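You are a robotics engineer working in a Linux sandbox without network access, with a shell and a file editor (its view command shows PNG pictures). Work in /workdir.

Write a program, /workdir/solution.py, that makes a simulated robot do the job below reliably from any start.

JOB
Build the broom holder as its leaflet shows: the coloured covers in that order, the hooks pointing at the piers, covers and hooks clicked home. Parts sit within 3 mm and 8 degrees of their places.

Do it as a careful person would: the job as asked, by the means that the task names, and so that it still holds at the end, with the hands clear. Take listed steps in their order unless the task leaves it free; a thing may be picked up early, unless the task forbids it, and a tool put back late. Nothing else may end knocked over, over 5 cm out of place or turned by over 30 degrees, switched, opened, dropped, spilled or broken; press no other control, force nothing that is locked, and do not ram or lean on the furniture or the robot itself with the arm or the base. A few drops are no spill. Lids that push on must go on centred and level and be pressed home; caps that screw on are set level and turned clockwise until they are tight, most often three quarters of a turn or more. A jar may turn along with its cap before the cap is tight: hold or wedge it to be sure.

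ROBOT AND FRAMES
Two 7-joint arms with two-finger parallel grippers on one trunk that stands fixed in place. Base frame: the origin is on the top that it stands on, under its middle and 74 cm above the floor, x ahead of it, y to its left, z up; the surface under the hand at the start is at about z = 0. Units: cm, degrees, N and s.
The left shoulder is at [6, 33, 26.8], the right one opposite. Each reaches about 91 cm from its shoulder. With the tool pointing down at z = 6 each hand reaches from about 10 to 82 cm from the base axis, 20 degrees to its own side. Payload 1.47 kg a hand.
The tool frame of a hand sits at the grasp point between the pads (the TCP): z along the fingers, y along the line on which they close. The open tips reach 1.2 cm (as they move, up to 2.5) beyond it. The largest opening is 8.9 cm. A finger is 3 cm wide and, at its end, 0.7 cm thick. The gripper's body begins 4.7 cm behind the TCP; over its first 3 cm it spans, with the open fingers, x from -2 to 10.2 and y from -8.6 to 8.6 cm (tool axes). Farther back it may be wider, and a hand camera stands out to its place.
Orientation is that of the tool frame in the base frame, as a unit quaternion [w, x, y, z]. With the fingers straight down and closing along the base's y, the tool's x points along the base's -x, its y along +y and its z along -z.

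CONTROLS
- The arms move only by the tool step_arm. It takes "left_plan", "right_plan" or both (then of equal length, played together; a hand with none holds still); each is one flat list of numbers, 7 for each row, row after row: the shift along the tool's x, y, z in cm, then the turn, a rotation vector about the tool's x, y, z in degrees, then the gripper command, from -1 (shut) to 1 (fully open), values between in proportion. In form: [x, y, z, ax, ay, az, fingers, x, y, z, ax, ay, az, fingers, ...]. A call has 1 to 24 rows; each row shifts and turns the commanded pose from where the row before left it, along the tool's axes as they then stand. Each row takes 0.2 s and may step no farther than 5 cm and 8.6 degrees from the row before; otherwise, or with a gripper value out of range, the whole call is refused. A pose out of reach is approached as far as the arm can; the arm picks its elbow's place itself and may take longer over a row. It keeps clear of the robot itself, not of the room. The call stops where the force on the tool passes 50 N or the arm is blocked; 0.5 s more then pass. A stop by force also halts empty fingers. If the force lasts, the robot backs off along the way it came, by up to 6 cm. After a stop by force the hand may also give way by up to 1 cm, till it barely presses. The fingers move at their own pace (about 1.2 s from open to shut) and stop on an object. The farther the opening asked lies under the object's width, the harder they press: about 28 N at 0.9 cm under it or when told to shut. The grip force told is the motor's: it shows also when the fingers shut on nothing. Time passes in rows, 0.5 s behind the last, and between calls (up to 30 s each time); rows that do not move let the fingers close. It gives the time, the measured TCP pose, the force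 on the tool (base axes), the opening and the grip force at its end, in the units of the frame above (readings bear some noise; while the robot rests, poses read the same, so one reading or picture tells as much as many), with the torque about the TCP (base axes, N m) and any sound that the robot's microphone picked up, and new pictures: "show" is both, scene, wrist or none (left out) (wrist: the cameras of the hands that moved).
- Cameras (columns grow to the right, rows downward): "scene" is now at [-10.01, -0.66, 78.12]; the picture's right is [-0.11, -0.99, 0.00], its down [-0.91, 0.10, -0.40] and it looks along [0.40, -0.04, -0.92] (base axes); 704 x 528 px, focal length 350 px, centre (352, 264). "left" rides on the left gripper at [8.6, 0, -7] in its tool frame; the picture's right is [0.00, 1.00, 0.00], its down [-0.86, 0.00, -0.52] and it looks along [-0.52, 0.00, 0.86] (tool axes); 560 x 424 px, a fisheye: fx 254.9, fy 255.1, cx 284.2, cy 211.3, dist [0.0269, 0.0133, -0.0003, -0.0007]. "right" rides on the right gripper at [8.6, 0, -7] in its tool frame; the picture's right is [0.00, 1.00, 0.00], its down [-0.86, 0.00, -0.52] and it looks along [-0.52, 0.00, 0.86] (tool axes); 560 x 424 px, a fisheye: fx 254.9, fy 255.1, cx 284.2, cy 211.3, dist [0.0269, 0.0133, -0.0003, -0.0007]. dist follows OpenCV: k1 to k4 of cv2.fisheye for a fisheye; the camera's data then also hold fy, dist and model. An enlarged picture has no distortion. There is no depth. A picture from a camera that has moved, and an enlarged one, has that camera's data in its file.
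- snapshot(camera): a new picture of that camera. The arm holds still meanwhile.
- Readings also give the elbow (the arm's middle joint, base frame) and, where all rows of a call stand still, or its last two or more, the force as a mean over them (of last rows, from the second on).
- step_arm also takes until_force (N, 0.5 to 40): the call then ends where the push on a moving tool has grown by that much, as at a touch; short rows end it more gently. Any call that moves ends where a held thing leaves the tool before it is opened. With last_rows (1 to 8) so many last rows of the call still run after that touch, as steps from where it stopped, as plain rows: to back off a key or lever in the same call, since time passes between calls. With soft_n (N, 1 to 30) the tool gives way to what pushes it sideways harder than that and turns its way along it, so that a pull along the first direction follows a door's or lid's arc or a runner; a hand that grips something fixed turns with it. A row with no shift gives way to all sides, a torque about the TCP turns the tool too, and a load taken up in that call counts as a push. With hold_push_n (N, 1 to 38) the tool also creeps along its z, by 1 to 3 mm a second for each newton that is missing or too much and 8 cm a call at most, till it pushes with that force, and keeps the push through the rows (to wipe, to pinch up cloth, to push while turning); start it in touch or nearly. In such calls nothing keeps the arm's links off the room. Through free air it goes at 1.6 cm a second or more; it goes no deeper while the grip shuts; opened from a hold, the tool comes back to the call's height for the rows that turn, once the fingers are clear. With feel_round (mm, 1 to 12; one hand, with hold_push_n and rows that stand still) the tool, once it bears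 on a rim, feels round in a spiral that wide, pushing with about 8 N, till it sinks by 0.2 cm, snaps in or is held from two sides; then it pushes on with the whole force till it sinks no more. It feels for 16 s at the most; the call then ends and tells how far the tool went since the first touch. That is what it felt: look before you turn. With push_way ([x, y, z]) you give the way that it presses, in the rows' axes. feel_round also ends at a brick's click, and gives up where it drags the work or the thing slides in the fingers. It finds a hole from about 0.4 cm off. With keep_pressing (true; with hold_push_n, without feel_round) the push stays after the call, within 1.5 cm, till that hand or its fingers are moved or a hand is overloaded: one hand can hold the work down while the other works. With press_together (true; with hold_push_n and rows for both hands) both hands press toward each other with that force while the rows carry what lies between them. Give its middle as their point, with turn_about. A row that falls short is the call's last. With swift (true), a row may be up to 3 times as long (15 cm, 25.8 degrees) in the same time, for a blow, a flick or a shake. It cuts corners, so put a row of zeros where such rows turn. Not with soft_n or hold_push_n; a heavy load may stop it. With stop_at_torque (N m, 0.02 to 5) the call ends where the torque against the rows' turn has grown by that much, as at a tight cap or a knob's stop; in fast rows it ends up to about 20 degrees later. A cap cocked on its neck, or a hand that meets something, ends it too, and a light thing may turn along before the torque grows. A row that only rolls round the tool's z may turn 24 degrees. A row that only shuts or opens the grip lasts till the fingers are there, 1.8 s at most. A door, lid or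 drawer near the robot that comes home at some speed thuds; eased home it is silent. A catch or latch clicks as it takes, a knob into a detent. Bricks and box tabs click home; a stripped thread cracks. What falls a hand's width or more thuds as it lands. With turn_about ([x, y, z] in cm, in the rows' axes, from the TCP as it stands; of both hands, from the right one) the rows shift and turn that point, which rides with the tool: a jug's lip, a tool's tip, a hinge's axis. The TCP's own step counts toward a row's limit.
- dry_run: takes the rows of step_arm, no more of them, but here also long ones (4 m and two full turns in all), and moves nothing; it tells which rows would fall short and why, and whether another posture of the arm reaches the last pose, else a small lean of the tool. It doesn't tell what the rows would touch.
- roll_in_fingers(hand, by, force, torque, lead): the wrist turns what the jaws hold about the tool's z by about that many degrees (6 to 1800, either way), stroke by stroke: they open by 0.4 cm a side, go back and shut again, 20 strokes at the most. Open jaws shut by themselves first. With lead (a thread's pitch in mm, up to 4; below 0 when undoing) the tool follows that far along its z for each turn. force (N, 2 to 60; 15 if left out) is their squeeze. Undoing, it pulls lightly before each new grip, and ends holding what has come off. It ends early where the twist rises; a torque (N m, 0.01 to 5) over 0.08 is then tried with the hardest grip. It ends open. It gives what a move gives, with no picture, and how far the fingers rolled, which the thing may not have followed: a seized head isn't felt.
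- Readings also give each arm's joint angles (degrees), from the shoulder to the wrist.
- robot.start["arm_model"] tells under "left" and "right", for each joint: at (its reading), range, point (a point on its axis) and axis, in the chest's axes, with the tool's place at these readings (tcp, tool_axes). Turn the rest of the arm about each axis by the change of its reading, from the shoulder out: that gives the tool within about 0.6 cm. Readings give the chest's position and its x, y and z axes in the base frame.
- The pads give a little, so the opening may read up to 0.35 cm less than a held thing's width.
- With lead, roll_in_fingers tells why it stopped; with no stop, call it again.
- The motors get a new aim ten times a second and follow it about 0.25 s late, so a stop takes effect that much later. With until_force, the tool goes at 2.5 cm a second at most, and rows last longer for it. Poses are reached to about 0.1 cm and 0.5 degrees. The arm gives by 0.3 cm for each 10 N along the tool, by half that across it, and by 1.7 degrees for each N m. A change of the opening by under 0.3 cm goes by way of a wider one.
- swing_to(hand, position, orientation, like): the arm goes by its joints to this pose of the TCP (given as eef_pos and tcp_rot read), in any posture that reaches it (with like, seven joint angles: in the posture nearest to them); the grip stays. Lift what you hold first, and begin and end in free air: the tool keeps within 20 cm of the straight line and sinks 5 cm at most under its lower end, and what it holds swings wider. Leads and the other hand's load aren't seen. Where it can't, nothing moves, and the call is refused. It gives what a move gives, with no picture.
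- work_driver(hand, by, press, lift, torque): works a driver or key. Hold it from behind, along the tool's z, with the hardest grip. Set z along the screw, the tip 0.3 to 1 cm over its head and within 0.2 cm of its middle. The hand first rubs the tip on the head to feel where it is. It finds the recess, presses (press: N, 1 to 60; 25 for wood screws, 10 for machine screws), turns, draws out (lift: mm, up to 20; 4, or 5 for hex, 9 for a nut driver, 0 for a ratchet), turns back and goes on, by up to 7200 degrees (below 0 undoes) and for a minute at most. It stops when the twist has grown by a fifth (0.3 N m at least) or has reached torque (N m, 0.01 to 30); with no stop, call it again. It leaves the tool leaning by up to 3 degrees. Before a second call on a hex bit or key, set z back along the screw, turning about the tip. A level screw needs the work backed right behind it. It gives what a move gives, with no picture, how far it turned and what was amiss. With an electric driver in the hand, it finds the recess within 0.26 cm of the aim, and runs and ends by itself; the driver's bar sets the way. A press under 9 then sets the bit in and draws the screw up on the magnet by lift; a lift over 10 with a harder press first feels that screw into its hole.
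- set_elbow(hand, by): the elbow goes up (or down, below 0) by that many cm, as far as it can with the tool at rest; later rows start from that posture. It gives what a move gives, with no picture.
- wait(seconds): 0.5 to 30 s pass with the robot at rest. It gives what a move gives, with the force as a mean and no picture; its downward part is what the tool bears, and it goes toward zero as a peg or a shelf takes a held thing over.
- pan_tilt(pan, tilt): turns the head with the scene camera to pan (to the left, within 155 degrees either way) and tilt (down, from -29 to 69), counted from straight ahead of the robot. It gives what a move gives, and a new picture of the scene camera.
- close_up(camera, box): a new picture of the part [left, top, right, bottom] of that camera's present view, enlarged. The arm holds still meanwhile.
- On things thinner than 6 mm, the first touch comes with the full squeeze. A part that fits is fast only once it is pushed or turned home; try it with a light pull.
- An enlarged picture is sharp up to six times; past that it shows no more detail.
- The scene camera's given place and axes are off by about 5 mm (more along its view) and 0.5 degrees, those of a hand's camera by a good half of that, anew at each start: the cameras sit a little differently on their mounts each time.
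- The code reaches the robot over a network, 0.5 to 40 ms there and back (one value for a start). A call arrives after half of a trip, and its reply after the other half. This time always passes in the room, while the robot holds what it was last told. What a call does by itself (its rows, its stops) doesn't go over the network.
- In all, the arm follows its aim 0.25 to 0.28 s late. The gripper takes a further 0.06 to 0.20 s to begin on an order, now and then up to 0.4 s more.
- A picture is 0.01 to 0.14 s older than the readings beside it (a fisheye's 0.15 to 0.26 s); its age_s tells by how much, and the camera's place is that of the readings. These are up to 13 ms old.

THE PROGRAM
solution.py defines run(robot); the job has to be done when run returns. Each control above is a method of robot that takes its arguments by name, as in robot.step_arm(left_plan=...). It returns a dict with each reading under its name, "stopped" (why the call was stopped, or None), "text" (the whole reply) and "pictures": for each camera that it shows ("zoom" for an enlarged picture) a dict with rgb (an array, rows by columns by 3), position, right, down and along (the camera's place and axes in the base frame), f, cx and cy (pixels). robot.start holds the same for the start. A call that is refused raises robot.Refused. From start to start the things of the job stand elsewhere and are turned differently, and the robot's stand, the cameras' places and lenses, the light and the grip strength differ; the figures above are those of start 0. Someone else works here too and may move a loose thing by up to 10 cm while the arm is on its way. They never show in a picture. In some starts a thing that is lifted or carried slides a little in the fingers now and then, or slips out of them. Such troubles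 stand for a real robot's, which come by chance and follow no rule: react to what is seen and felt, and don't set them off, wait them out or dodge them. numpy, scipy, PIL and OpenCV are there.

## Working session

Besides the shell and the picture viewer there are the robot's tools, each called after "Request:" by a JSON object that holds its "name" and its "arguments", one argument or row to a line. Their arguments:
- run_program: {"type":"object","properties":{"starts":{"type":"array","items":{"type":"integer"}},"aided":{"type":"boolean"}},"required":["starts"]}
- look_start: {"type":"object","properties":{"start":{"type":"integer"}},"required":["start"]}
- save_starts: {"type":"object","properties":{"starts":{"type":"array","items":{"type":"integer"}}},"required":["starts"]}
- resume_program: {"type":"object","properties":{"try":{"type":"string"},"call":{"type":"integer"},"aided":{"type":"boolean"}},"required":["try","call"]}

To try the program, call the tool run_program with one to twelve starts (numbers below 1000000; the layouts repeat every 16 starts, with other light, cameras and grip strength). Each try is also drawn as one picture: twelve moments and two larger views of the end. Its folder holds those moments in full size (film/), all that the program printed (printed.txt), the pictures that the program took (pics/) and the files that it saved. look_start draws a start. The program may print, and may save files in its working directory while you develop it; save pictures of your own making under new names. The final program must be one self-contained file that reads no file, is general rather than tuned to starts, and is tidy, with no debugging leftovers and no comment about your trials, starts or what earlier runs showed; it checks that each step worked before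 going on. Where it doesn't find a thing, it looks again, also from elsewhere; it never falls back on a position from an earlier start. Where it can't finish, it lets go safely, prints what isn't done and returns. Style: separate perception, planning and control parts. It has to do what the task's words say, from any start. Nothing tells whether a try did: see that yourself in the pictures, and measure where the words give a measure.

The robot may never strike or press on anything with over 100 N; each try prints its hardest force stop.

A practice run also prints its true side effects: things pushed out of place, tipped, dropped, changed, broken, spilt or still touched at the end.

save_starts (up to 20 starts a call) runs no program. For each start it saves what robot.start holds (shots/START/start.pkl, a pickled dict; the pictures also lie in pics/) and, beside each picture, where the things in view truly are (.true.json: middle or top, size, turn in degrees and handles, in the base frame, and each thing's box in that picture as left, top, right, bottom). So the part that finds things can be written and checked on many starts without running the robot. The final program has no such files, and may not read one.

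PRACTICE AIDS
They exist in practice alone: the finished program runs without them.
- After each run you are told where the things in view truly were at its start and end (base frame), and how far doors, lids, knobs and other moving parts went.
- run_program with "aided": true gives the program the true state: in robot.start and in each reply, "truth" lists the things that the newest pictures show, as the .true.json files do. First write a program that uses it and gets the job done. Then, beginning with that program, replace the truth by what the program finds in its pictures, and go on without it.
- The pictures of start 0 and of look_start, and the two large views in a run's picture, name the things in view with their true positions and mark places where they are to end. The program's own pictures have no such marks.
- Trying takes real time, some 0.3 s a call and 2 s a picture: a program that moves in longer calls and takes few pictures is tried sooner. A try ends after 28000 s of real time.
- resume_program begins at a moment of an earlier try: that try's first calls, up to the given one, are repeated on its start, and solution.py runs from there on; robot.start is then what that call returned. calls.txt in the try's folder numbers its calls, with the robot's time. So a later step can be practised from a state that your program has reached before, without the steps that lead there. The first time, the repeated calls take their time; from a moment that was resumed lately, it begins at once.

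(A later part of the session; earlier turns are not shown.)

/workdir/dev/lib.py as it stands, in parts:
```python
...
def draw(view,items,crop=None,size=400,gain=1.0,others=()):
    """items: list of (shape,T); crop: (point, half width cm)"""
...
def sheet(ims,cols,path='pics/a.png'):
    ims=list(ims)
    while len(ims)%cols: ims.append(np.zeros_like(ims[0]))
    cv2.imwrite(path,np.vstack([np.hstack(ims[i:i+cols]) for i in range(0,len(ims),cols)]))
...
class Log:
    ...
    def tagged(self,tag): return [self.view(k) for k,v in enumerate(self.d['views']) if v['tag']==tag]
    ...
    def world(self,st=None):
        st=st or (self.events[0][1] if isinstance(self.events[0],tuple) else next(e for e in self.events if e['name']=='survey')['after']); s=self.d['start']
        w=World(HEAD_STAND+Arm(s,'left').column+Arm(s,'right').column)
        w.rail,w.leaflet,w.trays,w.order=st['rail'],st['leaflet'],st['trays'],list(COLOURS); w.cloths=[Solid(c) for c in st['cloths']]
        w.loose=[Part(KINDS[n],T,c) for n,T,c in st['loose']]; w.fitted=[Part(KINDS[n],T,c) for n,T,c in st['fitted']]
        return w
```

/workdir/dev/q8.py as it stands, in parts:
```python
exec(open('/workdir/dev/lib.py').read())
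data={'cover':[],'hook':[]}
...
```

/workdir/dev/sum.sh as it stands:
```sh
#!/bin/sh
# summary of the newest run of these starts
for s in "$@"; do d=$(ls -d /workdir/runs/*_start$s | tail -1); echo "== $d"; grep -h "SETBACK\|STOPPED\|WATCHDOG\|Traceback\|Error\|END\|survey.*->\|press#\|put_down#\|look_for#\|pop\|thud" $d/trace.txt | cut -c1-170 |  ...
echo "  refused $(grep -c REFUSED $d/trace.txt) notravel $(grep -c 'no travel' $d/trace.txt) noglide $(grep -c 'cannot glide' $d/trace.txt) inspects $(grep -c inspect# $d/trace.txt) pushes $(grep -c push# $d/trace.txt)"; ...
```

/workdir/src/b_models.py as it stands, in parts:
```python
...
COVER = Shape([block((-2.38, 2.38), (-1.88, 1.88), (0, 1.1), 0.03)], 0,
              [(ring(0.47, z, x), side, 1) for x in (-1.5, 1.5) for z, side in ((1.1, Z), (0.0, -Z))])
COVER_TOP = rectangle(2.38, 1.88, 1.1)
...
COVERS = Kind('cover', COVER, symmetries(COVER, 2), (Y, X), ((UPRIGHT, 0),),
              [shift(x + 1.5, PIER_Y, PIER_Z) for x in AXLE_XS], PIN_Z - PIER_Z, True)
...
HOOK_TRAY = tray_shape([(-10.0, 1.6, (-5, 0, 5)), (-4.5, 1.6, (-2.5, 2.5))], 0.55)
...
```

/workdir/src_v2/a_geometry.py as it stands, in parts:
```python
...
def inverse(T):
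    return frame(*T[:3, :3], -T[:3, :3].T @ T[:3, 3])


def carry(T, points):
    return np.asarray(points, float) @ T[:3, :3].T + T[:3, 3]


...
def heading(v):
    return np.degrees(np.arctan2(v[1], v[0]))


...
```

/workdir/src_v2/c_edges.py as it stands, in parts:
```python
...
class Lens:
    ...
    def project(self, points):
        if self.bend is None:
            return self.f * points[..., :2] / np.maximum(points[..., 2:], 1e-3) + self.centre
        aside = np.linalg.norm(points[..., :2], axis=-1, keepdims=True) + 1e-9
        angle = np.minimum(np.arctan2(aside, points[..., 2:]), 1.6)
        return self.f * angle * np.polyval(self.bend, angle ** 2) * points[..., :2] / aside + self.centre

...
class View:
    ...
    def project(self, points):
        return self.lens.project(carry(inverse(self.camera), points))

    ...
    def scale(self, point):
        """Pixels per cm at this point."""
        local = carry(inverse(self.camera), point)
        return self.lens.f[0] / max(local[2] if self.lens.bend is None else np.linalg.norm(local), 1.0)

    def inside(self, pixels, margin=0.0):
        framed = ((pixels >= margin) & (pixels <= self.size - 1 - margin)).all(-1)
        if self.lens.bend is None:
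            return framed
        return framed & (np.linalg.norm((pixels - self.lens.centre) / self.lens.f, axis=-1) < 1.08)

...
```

Request:
{"name": "run_program", "arguments": {
  "starts": [231,232,233,234],
  "aided": true
}}

```text
start 231: the program ran to its end; ended at 1334 s after 844 calls; force stops 0; side effects: none; picture: runs/020_start231/film.png
truly, at the start (base frame, cm): holder rail middle [37.8, -9.0, 3.5], turned -90.0 degrees; steel axle middle [27.7, 31.1, 2.9], turned -84.0 degrees; rubber roller middle [48.3, 7.2, 1.4], turned 46.0 degrees; steel axle middle [28.2, 26.7, 2.9], turned -84.0 degrees; rubber roller middle [22.1, -14.3, 1.4], turned 35.0 degrees; steel axle middle [28.6, 22.3, 2.9], turned -84.0 degrees; rubber roller middle [14.7, 16.4, 1.4], turned 76.0 degrees; steel axle middle [29.0, 17.9, 2.9], turned -84.0 degrees; rubber roller middle [48.7, 25.1, 1.8], turned 10.0 degrees; red cover middle [49.0, -49.0, 1.0], turned 114.0 degrees; yellow cover middle [48.3, -41.0, 1.0], turned -91.0 degrees; green cover middle [41.1, -49.2, 1.0], turned -91.0 degrees; blue cover middle [40.3, -41.2, 1.0], turned 83.0 degrees; cloth hook middle [28.4, -29.3, 1.0], turned -149.0 degrees; cloth hook middle [11.0, -42.7, 0.8], turned -103.0 degrees; cloth hook middle [16.8, -43.4, 2.3], turned 78.0 degrees
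truly, at the end (base frame, cm): holder rail middle [37.9, -9.3, 3.5], turned -90.0 degrees; rubber roller middle [39.3, -6.2, 4.6], turned 15.0 degrees; steel axle middle [39.3, -6.3, 4.5], turned -161.0 degrees; rubber roller middle [39.2, -22.2, 4.6], turned -74.0 degrees; steel axle middle [39.3, -14.3, 4.5], turned -101.0 degrees; rubber roller middle [39.3, 1.7, 4.6], turned 43.0 degrees; steel axle middle [39.2, -22.3, 4.5], turned -81.0 degrees; rubber roller middle [39.3, -14.3, 4.6], turned -79.0 degrees; red cover middle [39.3, 0.2, 6.6], turned 89.0 degrees; yellow cover middle [39.3, -7.8, 6.6], turned -90.0 degrees; green cover middle [39.3, -15.8, 6.6], turned -90.0 degrees; blue cover middle [39.2, -23.8, 6.6], turned 90.0 degrees; cloth hook middle [35.2, -17.3, 4.4], turned -90.0 degrees; cloth hook middle [35.2, -25.3, 4.4], turned -91.0 degrees; cloth hook middle [35.3, -1.3, 4.4], turned -90.0 degrees; cloth hook middle [35.3, 6.7, 4.4], turned -91.0 degrees
Trying again: the roller slipped out of the fingers.
Trying again: the hook did not go in.
Trying again: the hook was not gripped.
Trying again: the hook was not gripped.

start 232: the program ran to its end; ended at 1826 s after 1190 calls; force stops 0; side effects: none; picture: runs/020_start232/film.png
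truly, at the start (base frame, cm): holder rail middle [38.4, 0.3, 3.5], turned -91.0 degrees; steel axle middle [27.6, 41.1, 2.9], turned -91.0 degrees; rubber roller middle [49.9, 17.6, 1.4], turned 88.0 degrees; steel axle middle [27.5, 36.7, 2.9], turned -91.0 degrees; rubber roller middle [39.1, 29.4, 1.8], turned -111.0 degrees; steel axle middle [27.4, 32.3, 2.9], turned -91.0 degrees; rubber roller middle [50.4, 7.2, 1.4], turned 135.0 degrees; steel axle middle [27.3, 27.9, 2.9], turned -91.0 degrees; rubber roller middle [19.7, 17.0, 1.4], turned 75.0 degrees; red cover middle [54.4, -34.0, 0.6], turned -179.0 degrees; yellow cover middle [47.7, -24.9, 1.0], turned 106.0 degrees; green cover middle [42.6, -37.5, 1.0], turned -9.0 degrees; blue cover middle [40.3, -27.3, 1.0], turned -90.0 degrees; cloth hook middle [21.7, -26.6, 2.3], turned -157.0 degrees; cloth hook middle [28.2, -31.5, 2.8], turned -90.0 degrees; cloth hook middle [27.7, -46.5, 1.0], turned 3.0 degrees
truly, at the end (base frame, cm): holder rail middle [38.6, 0.2, 3.5], turned -91.0 degrees; rubber roller middle [40.1, 3.1, 4.6], turned 94.0 degrees; rubber roller middle [40.2, 11.1, 4.6], turned -136.0 degrees; rubber roller middle [39.7, -12.9, 4.6], turned 64.0 degrees; rubber roller middle [39.9, -4.8, 4.6], turned 67.0 degrees; red cover middle [40.1, 9.7, 6.6], turned -91.0 degrees; yellow cover middle [40.0, 1.7, 6.6], turned 89.0 degrees; green cover middle [39.9, -6.3, 6.6], turned 89.0 degrees; blue cover middle [39.8, -14.3, 6.6], turned -91.0 degrees; cloth hook middle [36.1, 8.2, 4.4], turned -91.0 degrees; cloth hook middle [35.9, 0.2, 4.4], turned -91.0 degrees; cloth hook middle [27.7, -46.5, 1.0], turned 3.0 degrees; cloth hook middle [36.2, 16.2, 4.4], turned -90.0 degrees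; cloth hook middle [35.8, -7.8, 4.4], turned -91.0 degrees; yellow cloth middle [31.9, -55.1, 1.9], its own corners [[41.5, -62.5, 0.1], [37.1, -53.1, 0.1], [20.5, -46.1, 0.1], [34.4, -54.7, 4.7]], 27% lying open; green duster middle [29.8, 55.4, 1.3], its own corners [[25.2, 49.4, 0.6], [26.5, 50.2, 1.3], [23.9, 51.9, 0.7], [29.5, 48.7, 1.3]], 29% lying open
Trying again: the roller was not gripped.
Trying again: the hook was not where it had been.
Trying again: no hook is found that can be gripped.
Trying again: the hook was not where it had been.
Trying again: no hook is found that can be gripped.
Not done: 1 of the hooks are not fitted.

start 233: the program ran to its end; ended at 1947 s after 1102 calls; force stops 0; side effects: none; picture: runs/020_start233/film.png
truly, at the start (base frame, cm): holder rail middle [33.9, 6.3, 3.5], turned -81.0 degrees; steel axle middle [23.4, 46.9, 2.9], turned -91.0 degrees; rubber roller middle [20.9, 14.6, 1.4], turned 164.0 degrees; steel axle middle [23.3, 42.5, 2.9], turned -91.0 degrees; rubber roller middle [5.8, 22.8, 1.4], turned 125.0 degrees; steel axle middle [23.2, 38.1, 2.9], turned -91.0 degrees; rubber roller middle [22.1, 23.3, 1.4], turned -90.0 degrees; steel axle middle [23.1, 33.7, 2.9], turned -91.0 degrees; rubber roller middle [37.3, 45.6, 1.8], turned 71.0 degrees; red cover middle [42.3, -30.7, 1.0], turned -90.0 degrees; yellow cover middle [43.4, -19.2, 1.0], turned 12.0 degrees; green cover middle [35.3, -30.7, 1.0], turned -90.0 degrees; blue cover middle [32.5, -23.5, 1.0], turned -145.0 degrees; cloth hook middle [20.6, -20.0, 2.7], turned -124.0 degrees; cloth hook middle [15.7, -26.8, 0.7], turned 47.0 degrees; cloth hook middle [24.5, -39.8, 2.3], turned 64.0 degrees
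truly, at the end (base frame, cm): holder rail middle [33.9, 6.4, 3.5], turned -81.0 degrees; steel axle middle [33.6, 17.4, 4.5], turned 155.0 degrees; rubber roller middle [36.1, 1.6, 4.6], turned -100.0 degrees; steel axle middle [34.8, 9.5, 4.5], turned 172.0 degrees; rubber roller middle [37.2, -6.3, 4.6], turned 104.0 degrees; rubber roller middle [34.9, 9.5, 4.6], turned -111.0 degrees; rubber roller middle [33.6, 17.4, 4.6], turned 31.0 degrees; red cover middle [33.8, 16.0, 6.6], turned -81.0 degrees; yellow cover middle [43.3, -19.2, 1.0], turned 12.0 degrees; green cover middle [36.2, 0.2, 6.6], turned -82.0 degrees; blue cover middle [37.4, -7.7, 6.6], turned -81.0 degrees; cloth hook middle [20.6, -20.0, 2.7], turned -124.0 degrees; cloth hook middle [15.7, -26.8, 0.7], turned 47.0 degrees; cloth hook middle [24.5, -39.8, 2.3], turned 64.0 degrees; cloth hook middle [25.9, -28.2, 2.2], turned -2.0 degrees; cloth hook middle [31.9, -39.9, 2.3], turned -65.0 degrees
Trying again: there is no way to bring the roller to its place.
Trying again: there is no way to bring the roller to its place.
Trying again: no cover is found that can be gripped.
Trying again: no cover is found that can be gripped.
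Trying again: no cover is found that can be gripped.
Trying again: no cover is found that can be gripped.
Trying again: no cover is found that can be gripped.
Trying again: no cover is found that can be gripped.
Trying again: no cover is found that can be gripped.
Trying again: no cover is found that can be gripped.
Trying again: no cover is found that can be gripped.
Trying again: no cover is found that can be gripped.
Trying again: no cover is found that can be gripped.
Trying again: no cover is found that can be gripped.
Trying again: no cover is found that can be gripped.
Trying again: no cover is found that can be gripped.
Trying again: no cover is found that can be gripped.
Trying again: no cover is found that can be gripped.
Trying again: no cover is found that can be gripped.
Trying again: no cover is found that can be gripped.
Not done: 1 of the covers are not fitted.
Not done: 5 of the hooks are not fitted.

start 234: the program ran to its end; ended at 1617 s after 1322 calls; force stops 0; side effects: none; picture: runs/020_start234/film.png
truly, at the start (base frame, cm): holder rail middle [32.2, 0.1, 3.5], turned 19.0 degrees; steel axle middle [30.4, 41.6, 2.9], turned -91.0 degrees; rubber roller middle [22.9, 16.1, 1.4], turned -91.0 degrees; steel axle middle [30.4, 37.2, 2.9], turned -91.0 degrees; rubber roller middle [47.6, 17.9, 1.4], turned 138.0 degrees; steel axle middle [30.3, 32.8, 2.9], turned -91.0 degrees; rubber roller middle [50.4, 28.4, 1.8], turned -100.0 degrees; steel axle middle [30.3, 28.4, 2.9], turned -91.0 degrees; rubber roller middle [17.2, 28.8, 1.4], turned -64.0 degrees; red cover middle [46.8, -34.2, 1.0], turned 48.0 degrees; yellow cover middle [47.1, -14.8, 0.6], turned -167.0 degrees; green cover middle [40.3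, -35.7, 1.0], turned -90.0 degrees; blue cover middle [40.3, -27.3, 1.0], turned -90.0 degrees; cloth hook middle [31.1, -14.6, 2.3], turned -168.0 degrees; cloth hook middle [17.9, -21.9, 2.3], turned 74.0 degrees; cloth hook middle [19.3, -27.4, 2.3], turned -105.0 degrees
truly, at the end (base frame, cm): holder rail middle [32.1, 0.2, 3.5], turned 19.0 degrees; steel axle middle [44.0, 5.8, 4.5], turned -151.0 degrees; rubber roller middle [21.2, -2.1, 4.6], turned -76.0 degrees; steel axle middle [36.4, 3.2, 4.5], turned -85.0 degrees; rubber roller middle [28.8, 0.5, 4.6], turned 41.0 degrees; steel axle middle [28.8, 0.5, 4.5], turned -90.0 degrees; rubber roller middle [44.0, 5.8, 4.6], turned -81.0 degrees; steel axle middle [21.3, -2.1, 4.5], turned -89.0 degrees; rubber roller middle [36.5, 3.2, 4.6], turned -26.0 degrees; red cover middle [22.7, -1.6, 6.6], turned 19.0 degrees; yellow cover middle [30.2, 1.0, 6.6], turned -161.0 degrees; green cover middle [37.8, 3.7, 6.6], turned 19.0 degrees; blue cover middle [45.4, 6.3, 6.6], turned 19.0 degrees; cloth hook middle [48.1, 2.9, 4.4], turned 19.0 degrees; cloth hook middle [40.6, 0.3, 4.4], turned 19.0 degrees; cloth hook middle [17.9, -7.6, 4.4], turned 20.0 degrees
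Trying again: the hook did not go in.
```

```bash
cd /workdir; N=40 dev/sum.sh 231 232 234; N=14 dev/sum.sh 233
```

```text
== /workdir/runs/020_start231
[ 326 c173 v40] survey#0 -> rail [37.83 -8.96 -0.  ] -89.9 ['red', 'yellow', 'green', 'blue'] {'axle': 4, 'roller': 4, 'cover': 4, 'hook': 5}
[ 538 c317 v69]       STOPPED stopped in row 19 (right hand): the held thing left the tool; the commanded pose is now the measured one step_arm 25.0 [ 21.99 -14.39  11.24
[ 539 c318 v69]   pick#78 SETBACK the roller slipped out of the fingers [0.94]
[ 539 c318 v69]  fetch#76 SETBACK the roller slipped out of the fingers [0.94]
[ 539 c318 v69] look_for#80 roller@[ 22.  -14.3   2.5]
[ 856 c491 v104]      heard: pop
[ 859 c494 v105] press#162 hook@[ 0.  -2.7  4.4]
[1035 c581 v124]  insert#170 SETBACK the hook did not go in [0.38, 0.39, 0.33]
[1035 c581 v124]  put_down#198 right 
[1052 c589 v125] look_for#201 hook@[ 43.5 -46.5   2.7]
[1128 c637 v134]   pick#217 SETBACK the hook was not gripped [0.8]
[1128 c637 v134]  fetch#214 SETBACK the hook was not gripped [0.8]
[1128 c637 v134] look_for#219 hook@[ 28.4 -29.2   1. ]
[1240 c701 v154] survey#221 -> rail [37.9  -9.26 -0.  ] -90.1 ['red', 'yellow', 'green', 'blue'] {'axle': 0, 'roller': 0, 'cover': 0, 'hook': 1}
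[1260 c711 v155]   pick#226 SETBACK the hook was not gripped [0.77]
[1260 c711 v155]  fetch#223 SETBACK the hook was not gripped [0.77]
[1260 c711 v155] look_for#228 hook@[ 29.8 -20.9   1. ]
[1301 c733 v160]  put_down#235 right 
[1318 c742 v161] look_for#238 hook@[ 43.5 -46.5   2.7]
[1429 c820 v173] END clicks 9 fitted 17 t 1334.3
  refused 24 notravel 4 noglide 0 inspects 11 pushes 26
== /workdir/runs/020_start232
[ 276 c131 v40] survey#0 -> rail [38.39  0.3  -0.  ] -91.0 ['red', 'yellow', 'green', 'blue'] {'axle': 4, 'roller': 4, 'cover': 4, 'hook': 5}
[ 428 c244 v63]   pick#61 SETBACK the roller was not gripped [0.91]
[ 428 c244 v63]  fetch#59 SETBACK the roller was not gripped [0.91]
[ 429 c244 v63] look_for#63 roller@[49.9 17.6  1.4]
[ 858 c493 v111]      heard: pop
[ 861 c496 v112] press#177 hook@[ 8.  -2.7  4.4]
[ 893 c510 v114]   confirm#184 SETBACK the hook was not where it had been [0.2]
[ 893 c510 v114]   pick#183 SETBACK the hook was not where it had been [0.2]
[ 893 c510 v114]  fetch#180 SETBACK the hook was not where it had been [0.2]
[ 893 c510 v114] look_for#185 hook@[ 27.7 -46.5   1. ]
[1043 c598 v142] survey#187 -> rail [38.58  0.18 -0.  ] -90.9 ['red', 'yellow', 'green', 'blue'] {'axle': 0, 'roller': 0, 'cover': 0, 'hook': 0}
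[1043 c598 v142]  fetch#191 SETBACK no hook is found that can be gripped []
[1127 c648 v158] survey#192 -> rail [38.59  0.19 -0.  ] -90.9 ['red', 'yellow', 'green', 'blue'] {'axle': 0, 'roller': 0, 'cover': 0, 'hook': 1}
[1146 c652 v159]   confirm#198 SETBACK the hook was not where it had been [0.19]
[1146 c652 v159]   pick#197 SETBACK the hook was not where it had been [0.19]
[1146 c652 v159]  fetch#194 SETBACK the hook was not where it had been [0.19]
[1146 c652 v159] look_for#199 hook@[ 27.7 -46.5   1. ]
[1542 c961 v203] survey#201 -> rail [38.54  0.13 -0.  ] -90.9 ['red', 'yellow', 'green', 'blue'] {'axle': 0, 'roller': 0, 'cover': 0, 'hook': 0}
[1542 c961 v203]  fetch#209 SETBACK no hook is found that can be gripped []
[1768 c1102 v225] WATCHDOG
[1768 c1102 v225] END clicks 8 fitted 16 t 1826.4
  refused 88 notravel 20 noglide 0 inspects 21 pushes 18
== /workdir/runs/020_start234
[ 275 c134 v40] survey#0 -> rail [32.23  0.12 -0.  ] 19.0 ['red', 'yellow', 'green', 'blue'] {'axle': 4, 'roller': 4, 'cover': 4, 'hook': 5}
[1621 c899 v119]  insert#160 SETBACK the hook did not go in [0.2, 0.25, 0.19]
[1621 c899 v119]  put_down#190 right 
[1636 c907 v120] look_for#193 hook@[ 40.5 -15.    2.3]
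[1715 c949 v129]  put_down#211 right 
[1736 c957 v130] look_for#214 hook@[ 40.5 -28.5   1.4]
[1819 c1008 v142] END clicks 9 fitted 17 t 1617.1
  refused 314 notravel 36 noglide 0 inspects 7 pushes 25
== /workdir/runs/020_start233
[ 286 c135 v40] survey#0 -> rail [33.88  6.32 -0.  ] -81.3 ['red', 'yellow', 'green', 'blue'] {'axle': 4, 'roller': 4, 'cover': 4, 'hook': 5}
[ 500 c287 v70]  bring#83 SETBACK there is no way to bring the roller to its place []
[ 500 c287 v70]  insert#80 SETBACK there is no way to bring the roller to its place [0.18, 0.2, 0.17]
[ 500 c287 v70]  bring#85 SETBACK there is no way to bring the roller to its place []
[ 500 c287 v70]  insert#84 SETBACK there is no way to bring the roller to its place []
[ 500 c287 v70]  put_down#87 left 
[ 515 c295 v71] look_for#90 roller@[19.5 -4.5  1.9]
[ 677 c387 v91]  fetch#135 SETBACK no cover is found that can be gripped []
[ 762 c428 v103] survey#139 -> rail [33.86  6.36 -0.  ] -81.3 ['red', 'yellow', 'green', 'blue'] {'axle': 0, 'roller': 0, 'cover': 1, 'hook': 5}
[ 769 c428 v103]  fetch#140 SETBACK no cover is found that can be gripped []
[ 847 c468 v115] survey#144 -> rail [33.86  6.39 -0.  ] -81.3 ['red', 'yellow', 'green', 'blue'] {'axle': 0, 'roller': 0, 'cover': 1, 'hook': 5}
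[ 853 c468 v115]  fetch#145 SETBACK no cover is found that can be gripped []
[ 927 c507 v127] survey#149 -> rail [33.85  6.39 -0.  ] -81.3 ['red', 'yellow', 'green', 'blue'] {'axle': 0, 'roller': 0, 'cover': 1, 'hook': 5}
[ 933 c507 v127]  fetch#150 SETBACK no cover is found that can be gripped []
  refused 0 notravel 0 noglide 0 inspects 6 pushes 11
```

```bash
cd /workdir && for s in 231 234; do f=runs/020_start$s/trace.txt; n=$(grep -n "did not go in" $f | head -1 | cut -d: -f1); m=$(head -$n $f | grep -n "fetch#" | tail -1 | cut -d: -f1); sed -n "${m},${n}p" $f | grep -v "REFUSED\|no travel" | cut -c1-175 | awk '/touch/{t++; if(t>7) next} {print}' | head -34; echo; done; grep -B8 "heard: pop" runs/020_start23[12]/trace.txt | cut -c18-190 | grep -v sight_rail
```

```text
[ 869 c502 v106] fetch#165 hook
[ 870 c502 v106]  approach#166 hook@[ 28.4 -29.2   1. ]  -> 
[ 875 c506 v106]  approach#167 hook@[ 11.  -42.7   0.7]  -> right grip(w0.8 c1.55) at[ 10.98 -44.35   3.29] tilt49
[ 875 c506 v106]  pick#168 hook@[ 11.  -42.7   0.7] right grip(w0.8 c1.55) at[ 10.98 -44.35   3.29] tilt49
[ 877 c508 v107]   confirm#169 right hook@[ 11.  -42.7   0.7] -> d[-0.    0.   -0.07] share 0.85
[ 887 c512 v107] insert#170 right
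[ 892 c515 v107]  bring#171 right  -> T[ 35.   -24.97   2.1 ]
[ 894 c517 v108]  sight_load#172 right -> d[ 0.01  0.01 -0.04  0.1   0.24  0.04] share 0.89/0.89 n1 w0.8 tilt45 TRUE [ 0.04 -0.12  0.06] [1.6, 2.3, 4.5]
[ 895 c518 v109]  sight_rail#173 right -> d[-0.08 -0.12 -0.13] share 0.77
[ 899 c520 v109]      touch step_arm 4.0 [ 34.83 -27.77   6.75] F [0.3, 2.4, 0.5]
[ 901 c521 v109]      touch step_arm 7.0 [ 34.87 -27.8    6.69] F [0.7, 0.7, 0.3]
[ 906 c522 v109]      touch step_arm 10.0 [ 34.86 -27.75   5.78] F [0.2, 0.3, 1.7]
[ 906 c522 v109]  push#174 right T[ 34.85 -27.8    5.8 ] True -> -0.02
[ 913 c525 v110]  sight_load#175 right  -> d[ 0.01  0.61 -0.04 14.43  0.14  0.13] share 0.86/0.88 n43 w0.8 tilt45 TRUE [ 0.01 -0.13  0.15] [1.6, 2.3, 4.5]
[ 915 c526 v111]  sight_rail#176 right -> d[-0.04 -0.13 -0.18] share 0.78
[ 919 c528 v111]      touch step_arm 4.0 [ 34.75 -27.52   7.44] F [-0.5, -0.3, 1.8]
[ 921 c529 v111]      touch step_arm 7.0 [ 34.78 -27.51   7.43] F [0.6, 0.3, 1.0]
[ 923 c530 v111]      touch step_arm 10.0 [ 34.84 -27.52   7.43] F [-0.5, 0.2, 2.2]
[ 923 c530 v111]  push#177 right T[ 34.72 -27.49   6.55] True -> 0.88
[ 930 c533 v112]  sight_load#178 right -0.22 -> d[0.   0.07 0.   1.1  0.02 0.02] share 0.85/0.85 n43 w0.8 tilt30 TRUE [-0.04 -0.1   0.19] [1.6, 2.3, 4.5]
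[ 932 c534 v113]  sight_rail#179 right -> d[-0.03  0.02  0.16] share 0.84
[ 935 c536 v113]      touch step_arm 4.0 [ 34.95 -27.45   7.5 ] F [-1.0, 0.4, 0.8]
[ 940 c538 v113]  push#180 right T[ 34.92 -27.46   6.59] True -> 0.90
[ 947 c541 v114]  sight_load#181 right -0.20 -> d[-0.    0.04 -0.    0.63 -0.02  0.01] share 0.84/0.88 n43 w0.8 tilt29 TRUE [-0.03 -0.12  0.21] [1.6, 2.3, 4.5]
[ 949 c542 v115]  sight_rail#182 right -> d[-0.03 -0.06  0.03] share 0.83
[ 958 c546 v115]  push#183 right T[ 34.56 -27.52   6.62] True -> 0.90
[ 965 c549 v116]  sight_load#184 right -0.20 -> d[ 0.    0.02 -0.01  0.39  0.05  0.01] share 0.84/0.86 n43 w0.8 tilt28 TRUE [-0.01 -0.1   0.2 ] [1.6, 2.3, 4.5]
[ 967 c550 v117]  sight_rail#185 right -> d[ 0.01  0.   -0.04] share 0.79
[ 975 c554 v117]  push#186 right T[ 34.8  -27.36   6.64] True -> 0.85
[ 981 c557 v118]  sight_load#187 right -0.25 -> d[-0.    0.02  0.    0.24  0.03 -0.01] share 0.87/0.88 n43 w0.8 tilt28 TRUE [ 0.   -0.11  0.2 ] [1.6, 2.3, 4.5]
[ 984 c558 v119]  sight_rail#188 right -> d[0.01 0.1  0.01] share 0.87
[ 993 c562 v119]  push#189 right T[ 34.65 -27.55   6.65] True -> 0.89
[1000 c565 v120]  sight_load#190 right -0.21 -> d[-0.   -0.    0.01 -0.04 -0.01  0.  ] share 0.85/0.94 n43 w0.8 tilt28 TRUE [-0.06 -0.13  0.19] [1.6, 2.3, 4.5]
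[1003 c566 v121]  sight_rail#191 right -> d[ 0.01 -0.03 -0.01] share 0.83

[ 753 c430 v100] fetch#156 hook
[ 765 c434 v100]  approach#157 hook@[ 19.3 -27.4   2.3]  -> right grip(w1.1 c0.47) at[ 19.27 -27.43   4.8 ] tilt0
[ 765 c434 v100]  pick#158 hook@[ 19.3 -27.4   2.3] right grip(w1.1 c0.47) at[ 19.27 -27.43   4.8 ] tilt0
[ 767 c436 v101]   confirm#159 right hook@[ 19.3 -27.4   2.3] -> d[0.04 0.02 0.23] share 0.69
[ 778 c439 v101] insert#160 right
[1481 c829 v101]  bring#161 right  -> T[25.59 -5.23  2.1 ]
[1484 c831 v102]  sight_load#162 right -> d[-0.04  0.13 -1.42  1.78  0.75 -0.01] share 0.46/0.77 n43 w1.2 tilt0 TRUE [-0.57  1.68  1.59] [1.6, 2.3, 4.5]
[1486 c833 v102]  bring#163 right  -> T[18.04 -7.87  2.1 ]
[1488 c835 v103]  sight_load#164 right -> d[ 0.   -0.   -0.   -0.04  0.03 -0.01] share 0.51/0.51 n1 w1.2 tilt2 TRUE [-0.57  1.66  1.56] [1.6, 2.3, 4.5]
[1489 c836 v104]  sight_rail#165 right -> d[-0.04 -0.02  0.14] share 0.81
[1493 c838 v104]      touch step_arm 4.0 [17.93 -7.52  9.56] F [-0.4, 0.7, 0.7]
[1495 c839 v104]      touch step_arm 7.0 [17.88 -7.49  9.57] F [0.6, 0.2, 0.0]
[1497 c840 v104]      touch step_arm 10.0 [17.89 -7.58  9.52] F [-0.9, -0.2, 1.4]
[1497 c840 v104]  push#166 right T[17.87 -7.57  8.33] True -> 1.19
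[1503 c843 v105]  sight_load#167 right 0.09 -> d[ 0.    0.    0.    0.01  0.05 -0.02] share 0.49/0.61 n43 w1.2 tilt2 TRUE [-0.61  1.69  1.61] [1.6, 2.3, 4.5]
[1505 c844 v106]  sight_rail#168 right -> d[-0.06  0.08 -0.13] share 0.79
[1509 c846 v106]      touch step_arm 4.0 [17.76 -7.45  9.56] F [-0.6, 0.6, 1.2]
[1511 c847 v106]      touch step_arm 7.0 [17.78 -7.44  9.55] F [-0.3, -0.9, 0.9]
[1513 c848 v106]      touch step_arm 10.0 [17.8  -7.43  9.55] F [0.6, -0.9, 2.9]
[1513 c848 v106]  push#169 right T[17.78 -7.46  8.33] True -> 1.22
[1519 c851 v107]  sight_load#170 right 0.12 -> d[ 0.   -0.   -0.01 -0.04  0.03 -0.01] share 0.49/0.75 n43 w1.2 tilt2 TRUE [-0.55  1.68  1.53] [1.6, 2.3, 4.5]
[1521 c852 v108]  sight_rail#171 right -> d[-0.   -0.01 -0.2 ] share 0.81
[1525 c854 v108]      touch step_arm 4.0 [17.89 -7.41  9.54] F [-0.2, -1.3, 0.6]
[1529 c856 v108]  push#172 right T[17.92 -7.42  8.34] True -> 1.22
[1534 c859 v109]  sight_load#173 right 0.12 -> d[ 0.    0.    0.    0.02  0.02 -0.01] share 0.48/0.76 n43 w1.2 tilt2 TRUE [-0.62  1.73  1.59] [1.6, 2.3, 4.5]
[1536 c860 v110]  sight_rail#174 right -> d[-0.01  0.01  0.09] share 0.81
[1544 c864 v110]  push#175 right T[17.58 -7.43  8.33] True -> 1.21
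[1550 c867 v111]  sight_load#176 right 0.11 -> d[-0.   -0.   -0.   -0.01 -0.02 -0.01] share 0.50/0.78 n43 w1.2 tilt2 TRUE [-0.61  1.7   1.61] [1.6, 2.3, 4.5]
[1552 c868 v112]  sight_rail#177 right -> d[-0.    0.07 -0.16] share 0.80
[1560 c872 v112]  push#178 right T[17.82 -7.17  8.34] True -> 2.26
[1565 c875 v113]  sight_load#179 right 1.16 -> d[ 0.01 -0.04  0.08 -0.43 -0.11 -0.  ] share 0.52/0.79 n43 w1.2 tilt1 TRUE [-0.59  1.66  1.56] [1.6, 2.3, 4.5]
[1567 c876 v114]  sight_rail#180 right -> d[-0.02 -0.    0.07] share 0.80
[1576 c880 v114]  push#181 right T[17.64 -7.5   8.26] True -> 1.19
[1583 c883 v115]  sight_load#182 right 0.09 -> d[-0.    0.    0.    0.05  0.02  0.  ] share 0.50/0.78 n43 w1.2 tilt1 TRUE [-0.59  1.62  1.53] [1.6, 2.3, 4.5]

/trace.txt-[ 838 c481 v102] insert#156 right
/trace.txt-[ 841 c483 v102]  bring#157 right  -> T[34.83 -8.99  2.1 ]
/trace.txt-[ 843 c485 v103]  sight_load#158 right -> d[-0.05  0.    0.   -0.12  0.99 -0.05] share 0.77/0.77 n1 w1.2 tilt0 TRUE [ 4.11  1.51 -5.49] [4.8, 3.8, 1.1]
/trace.txt-[ 847 c488 v104]      touch step_arm 4.0 [35.31 -9.03  7.75] F [-2.5, -0.6, 1.7]
/trace.txt-[ 852 c489 v104]      heard: snap
/trace.txt-[ 852 c489 v104]      touch step_arm 7.0 [35.29 -8.98  6.79] F [0.1, -0.9, 0.9]
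/trace.txt-[ 853 c490 v104]  push#160 right T[35.31 -9.01  6.84] True -> 0.00
/trace.txt:[ 856 c491 v104]      heard: pop

/trace.txt-[ 836 c481 v109]   confirm#170 right hook@[ 31.3 -40.2   2.6] -> d[-0.03 -0.04 -0.48] share 0.71
/trace.txt-[ 842 c484 v109] insert#171 right
/trace.txt-[ 845 c486 v109]  bring#172 right  -> T[35.44 -7.71  2.1 ]
/trace.txt-[ 847 c488 v110]  sight_load#173 right -> d[-0.08  0.   -0.01 -0.03  1.41 -0.04] share 0.79/0.79 n1 w1.2 tilt0 TRUE [ 4.15  1.47 -5.5 ] [4.8, 3.8, 1.1]
/trace.txt-[ 854 c491 v111]      heard: snap
/trace.txt-[ 854 c491 v111]      touch step_arm 4.0 [35.8  -7.79  6.95] F [0.1, 0.9, -1.7]
/trace.txt-[ 855 c492 v111]  push#175 right T[35.78 -7.78  6.99] True -> 0.00
/trace.txt:[ 858 c493 v111]      heard: pop
```

```bash
cd /workdir && cat > dev/s1.py <<'E'
exec(open('/workdir/dev/lib.py').read())
# usage: run tag tag ... : shows the views of these events with the loose parts drawn in
L=Log(sys.argv[1]); ims=[]
for tag in sys.argv[2:]:
    e=next(e for e in L.events if e['tag']==tag); w=L.world(e['before']); w2=L.world(e['after'])
    for v in L.tagged(tag)[:8]:
        parts=[p for p in w.loose+w2.loose if v.point is not None and np.linalg.norm(p.middle-v.point)<6]
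        im=draw(v,[(p.kind.shape,p.pose) for p in parts],size=340,gain=1.5); cv2.putText(im,f'{tag} v{v.index}',(3,14),0,0.45,(0,0,255),1); ims.append(im)
sheet(ims,min(5,len(ims)))
E
grep "inspect#\|confirm#18\|confirm#19\|approach#18\|approach#19" runs/020_start232/trace.txt | cut -c1-150; python3 dev/s1.py 020_start232 confirm184 inspect186 confirm198 inspect200
```

```text
[ 185 c83 v24]  inspect#1 [ 21.5  -26.5    2.15] black -> hook@[ 21.7 -26.6   2.2][1.0] best 0.82
[ 207 c95 v28]  inspect#2 [ 31.5  -40.     2.18] black -> hook@[ 31.3 -40.2   2.6][1.0] best 0.76
[ 231 c107 v32]  inspect#3 [ 34.5  -23.75   2.32] black -> hook@[ 34.4 -23.8   2.7][1.0] best 0.78
[ 256 c119 v36]  inspect#4 [ 27.75 -31.5    2.22] black -> hook@[ 28.1 -31.5   2.7][1.0] best 0.72
[ 276 c131 v40]  inspect#5 [ 27.75 -45.5    1.68] black -> hook@[ 27.7 -46.5   1. ][-0.14] best 0.61
[ 309 c155 v45]   confirm#19 left axle@[27.5 36.7  2.8] -> d[ 0.02 -0.05  0.02] share 0.91
[ 443 c256 v67]  inspect#64 [49.86 17.64  1.36] black -> roller@[49.8 20.7  1.3][1.0] best 0.69
[ 872 c504 v113]  approach#181 hook@[ 27.7 -46.5   1. ]  -> 
[ 891 c508 v113]  approach#182 hook@[ 27.7 -46.5   1. ]  -> right grip(w1.1 c0.74) at[ 27.79 -47.88   3.25] tilt38
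[ 893 c510 v114]   confirm#184 SETBACK the hook was not where it had been [0.2]
[ 914 c522 v118]  inspect#186 [ 27.73 -46.52   1.03] black -> [] best 0.59
[1008 c573 v134]  inspect#188 [ 27.75 -45.5    1.67] black -> [] best 0.57
[1025 c585 v138]  inspect#189 [ 26.5  -38.5    2.66] black -> [] best 0.00
[1043 c598 v142]  inspect#190 [24.75 33.25  2.62] black -> [] best 0.00
[1127 c648 v158]  inspect#193 [ 27.5  -45.5    1.79] black -> hook@[ 27.7 -46.5   1. ][-0.15] best 0.61
[1127 c648 v158]  approach#195 hook@[ 27.7 -46.5   1. ]  -> 
[1144 c650 v158]  approach#196 hook@[ 27.7 -46.5   1. ]  -> right grip(w1.1 c0.74) at[ 27.79 -47.9    3.2 ] tilt38
[1146 c652 v159]   confirm#198 SETBACK the hook was not where it had been [0.19]
[1165 c664 v163]  inspect#200 [ 27.72 -46.53   0.99] black -> [] best 0.52
[1259 c715 v179]  inspect#202 [ 27.75 -45.5    1.72] black -> [] best 0.56
[1454 c883 v183]  inspect#203 [ -4.   -31.25   2.71] black -> [] best 0.00
[1480 c908 v187]  inspect#204 [-4.   32.75  1.4 ] black -> [] best 0.00
[1501 c924 v191]  inspect#205 [  9.75 -39.5    2.69] black -> [] best 0.00
[1515 c936 v195]  inspect#206 [ -4.   -62.5    3.14] black -> [] best 0.00
[1530 c949 v199]  inspect#207 [33.25 49.5   1.82] black -> [] best 0.00
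[1542 c961 v203]  inspect#208 [28.5  49.25  1.65] black -> [] best 0.00
[1624 c1011 v219]  inspect#211 [ 27.75 -45.5    1.69] black -> [] best 0.59
[1755 c1092 v223]  inspect#212 [ 11.25 -39.     2.4 ] black -> [] best 0.00
```

View /workdir/pics/a.png

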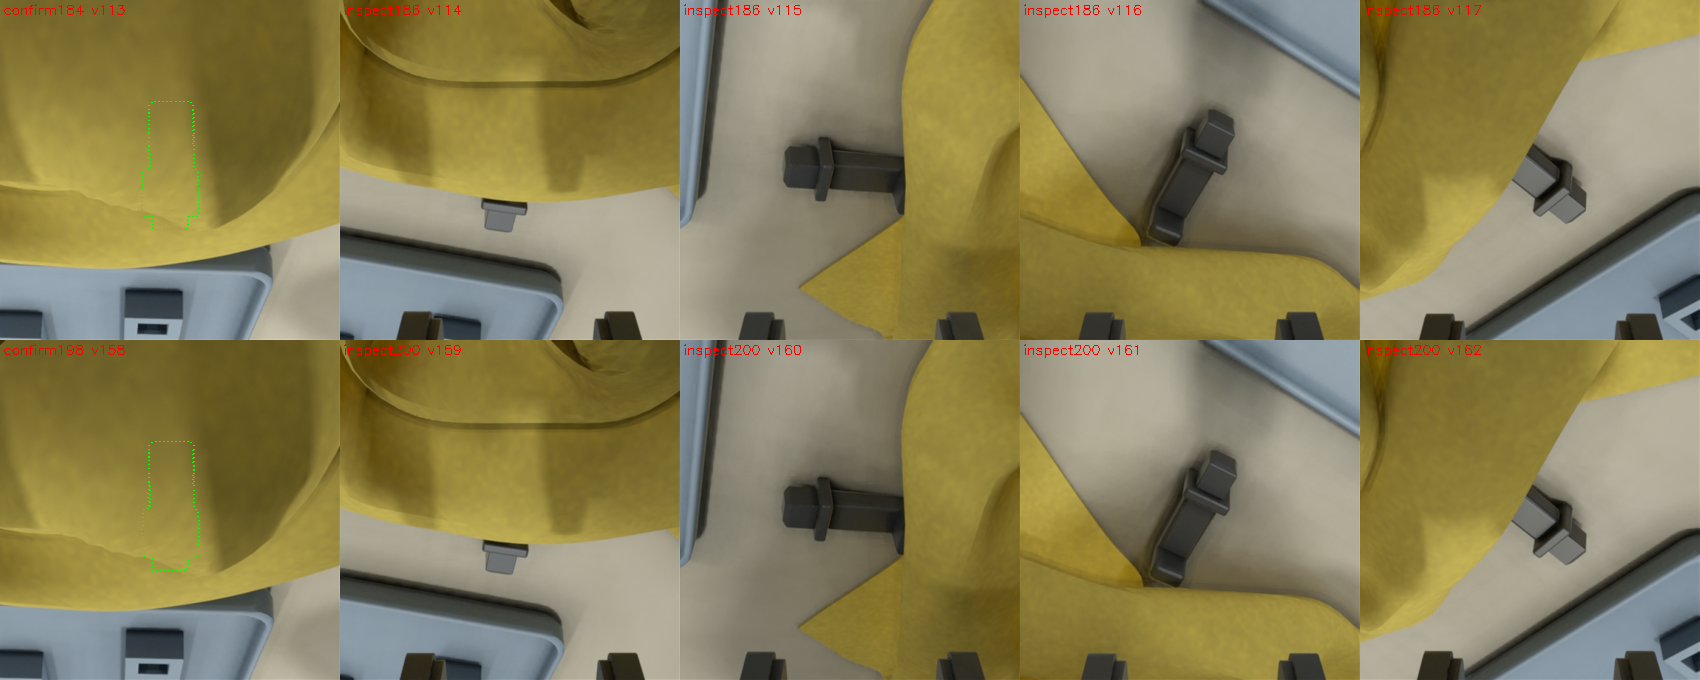

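```bash
cd /workdir && cat > dev/s2.py <<'E'
exec(open('/workdir/dev/lib.py').read())
L=Log('020_start233'); e=next(e for e in L.events if e['tag']=='fetch135'); w=L.world(e['before'])
p=next(p for p in w.loose if p.kind is COVERS); T=inverse(w.trays[1])@p.pose
print('in tray',T[:3,3],heading(T[:3,0]),carry(T,COVER_TOP).round(2), 'tray',w.trays[1][:3,3],heading(w.trays[1][:3,0]))
print([ (q.name,carry(inverse(w.trays[1]),q.middle).round(1)) for q in w.loose])
vs=[v for v in L.tagged('survey139')]; vs=sorted(vs,key=lambda v:-v.scale(p.middle)*v.inside(v.project(p.middle),40))[:3]
sheet([draw(v,[(COVER,p.pose),(HOOK_TRAY,w.trays[1])],(p.middle,7),450) for v in vs],3)
E
python3 dev/s2.py; sed -n '/fetch#7[0-9] roller/,/put_down#87/p' runs/020_start233/trace.txt | tail -14 | cut -c1-170;  sed -n '/fetch#59/,/inspect#64/p' runs/020_start232/trace.txt | cut -c1-170; sed -n '/fetch#214/,/inspect#229/p' runs/020_start231/trace.txt | cut -c1-170
```

```text
in tray [10.585  7.364  0.402] 11.176185810536952 [[ 8.61  5.06  1.5 ]
 [13.28  5.98  1.5 ]
 [12.56  9.67  1.5 ]
 [ 7.89  8.75  1.5 ]] tray [ 32.809 -26.541  -0.002] -0.11208899664743217
[('yellow cover', array([10.6,  7.4,  1. ])), ('hook', array([-6.8, -1.7,  2.2])), ('hook', array([ -0.9, -13.4,   2.3])), ('hook', array([-17. ,  -0.3,   0.8])), ('hook', array([-12.2,   6.5,   2.7])), ('hook', array([ -8.3, -13.3,   2.2]))]
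[ 479 c275 v68] fetch#76 roller
[ 484 c278 v68]  approach#77 roller@[20.9 14.6  1.4]  -> left grip(w3.4 c0.65) at[21.29 14.6   2.91] tilt15
[ 484 c278 v68]  pick#78 roller@[20.9 14.6  1.4] left grip(w3.4 c0.65) at[21.29 14.6   2.91] tilt15
[ 486 c280 v69]   confirm#79 left roller@[20.9 14.6  1.4] -> d[-0.04  0.05  0.19] share 0.95
[ 494 c283 v69] insert#80 left
[ 497 c285 v69]  bring#81 left  -> T[36.04  1.56  3.2 ]
[ 500 c287 v70]  sight_load#82 left -> d[-0.03  0.22  0.1   7.57  1.26 -0.01] share 0.59/0.75 n43 w3.2 tilt15 TRUE [-0.03  0.21 -0.28] [3.3, 3.3, 2.7]
[ 500 c287 v70]  bring#83 SETBACK there is no way to bring the roller to its place []
[ 500 c287 v70]  insert#80 SETBACK there is no way to bring the roller to its place [0.18, 0.2, 0.17]
[ 500 c287 v70] insert#84 left
[ 500 c287 v70]  bring#85 SETBACK there is no way to bring the roller to its place []
[ 500 c287 v70]  insert#84 SETBACK there is no way to bring the roller to its place []
[ 500 c287 v70] get_rid#86 left
[ 500 c287 v70]  put_down#87 left 
[ 420 c237 v62] fetch#59 roller
[ 423 c240 v62]  approach#60 roller@[49.9 17.6  1.4]  -> left grip(w3.4 c0.57) at[49.91 17.58  2.71] tilt0
[ 423 c240 v62]  pick#61 roller@[49.9 17.6  1.4] left grip(w3.4 c0.57) at[49.91 17.58  2.71] tilt0
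[ 424 c242 v63]   confirm#62 left roller@[49.9 17.6  1.4] -> d[-0.05  0.06 -0.15] share 0.91
[ 427 c243 v63]       touch step_arm 6.0 [49.89 17.62  4.96] F [-0.4, 1.1, 0.3]
[ 428 c244 v63]   pick#61 SETBACK the roller was not gripped [0.91]
[ 428 c244 v63]  fetch#59 SETBACK the roller was not gripped [0.91]
[ 429 c244 v63] look_for#63 roller@[49.9 17.6  1.4]
[ 443 c256 v67]  inspect#64 [49.86 17.64  1.36] black -> roller@[49.8 20.7  1.3][1.0] best 0.69
[1109 c626 v133] fetch#214 hook
[1109 c626 v133]  approach#215 hook@[ 28.4 -29.2   1. ]  -> 
[1118 c630 v133]  approach#216 hook@[ 28.4 -29.2   1. ]  -> right grip(w1.1 c0.74) at[ 27.65 -28.07   3.21] tilt38
[1118 c630 v133]  pick#217 hook@[ 28.4 -29.2   1. ] right grip(w1.1 c0.74) at[ 27.65 -28.07   3.21] tilt38
[1120 c632 v134]   confirm#218 right hook@[ 28.4 -29.2   1. ] -> d[0.01 0.02 0.34] share 0.80
[1128 c637 v134]   pick#217 SETBACK the hook was not gripped [0.8]
[1128 c637 v134]  fetch#214 SETBACK the hook was not gripped [0.8]
[1128 c637 v134] look_for#219 hook@[ 28.4 -29.2   1. ]
[1145 c650 v138]  inspect#220 [ 28.36 -29.21   0.99] black -> [] best 0.00
[1145 c650 v138] survey#221 
[1239 c701 v154]  inspect#222 [ 30.25 -21.5    1.55] black -> hook@[ 29.8 -20.8   1. ][-0.12] best 0.76
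[1240 c701 v154] survey#221 -> rail [37.9  -9.26 -0.  ] -90.1 ['red', 'yellow', 'green', 'blue'] {'axle': 0, 'roller': 0, 'cover': 0, 'hook': 1}
[1240 c701 v154] fetch#223 hook
[1240 c701 v154]  approach#224 hook@[ 29.8 -20.8   1. ]  -> 
[1251 c704 v154]  approach#225 hook@[ 29.8 -20.8   1. ]  -> right grip(w1.1 c0.74) at[ 29.15 -19.61   3.23] tilt37
[1251 c704 v154]  pick#226 hook@[ 29.8 -20.8   1. ] right grip(w1.1 c0.74) at[ 29.15 -19.61   3.23] tilt37
[1253 c706 v155]   confirm#227 right hook@[ 29.8 -20.8   1. ] -> d[ 0.01 -0.11  0.12] share 0.77
[1260 c711 v155]   pick#226 SETBACK the hook was not gripped [0.77]
[1260 c711 v155]  fetch#223 SETBACK the hook was not gripped [0.77]
[1260 c711 v155] look_for#228 hook@[ 29.8 -20.9   1. ]
[1281 c724 v159]  inspect#229 [ 29.82 -20.87   0.98] black -> hook@[ 29.8 -20.8   1. ][-0.14] best 0.76
```

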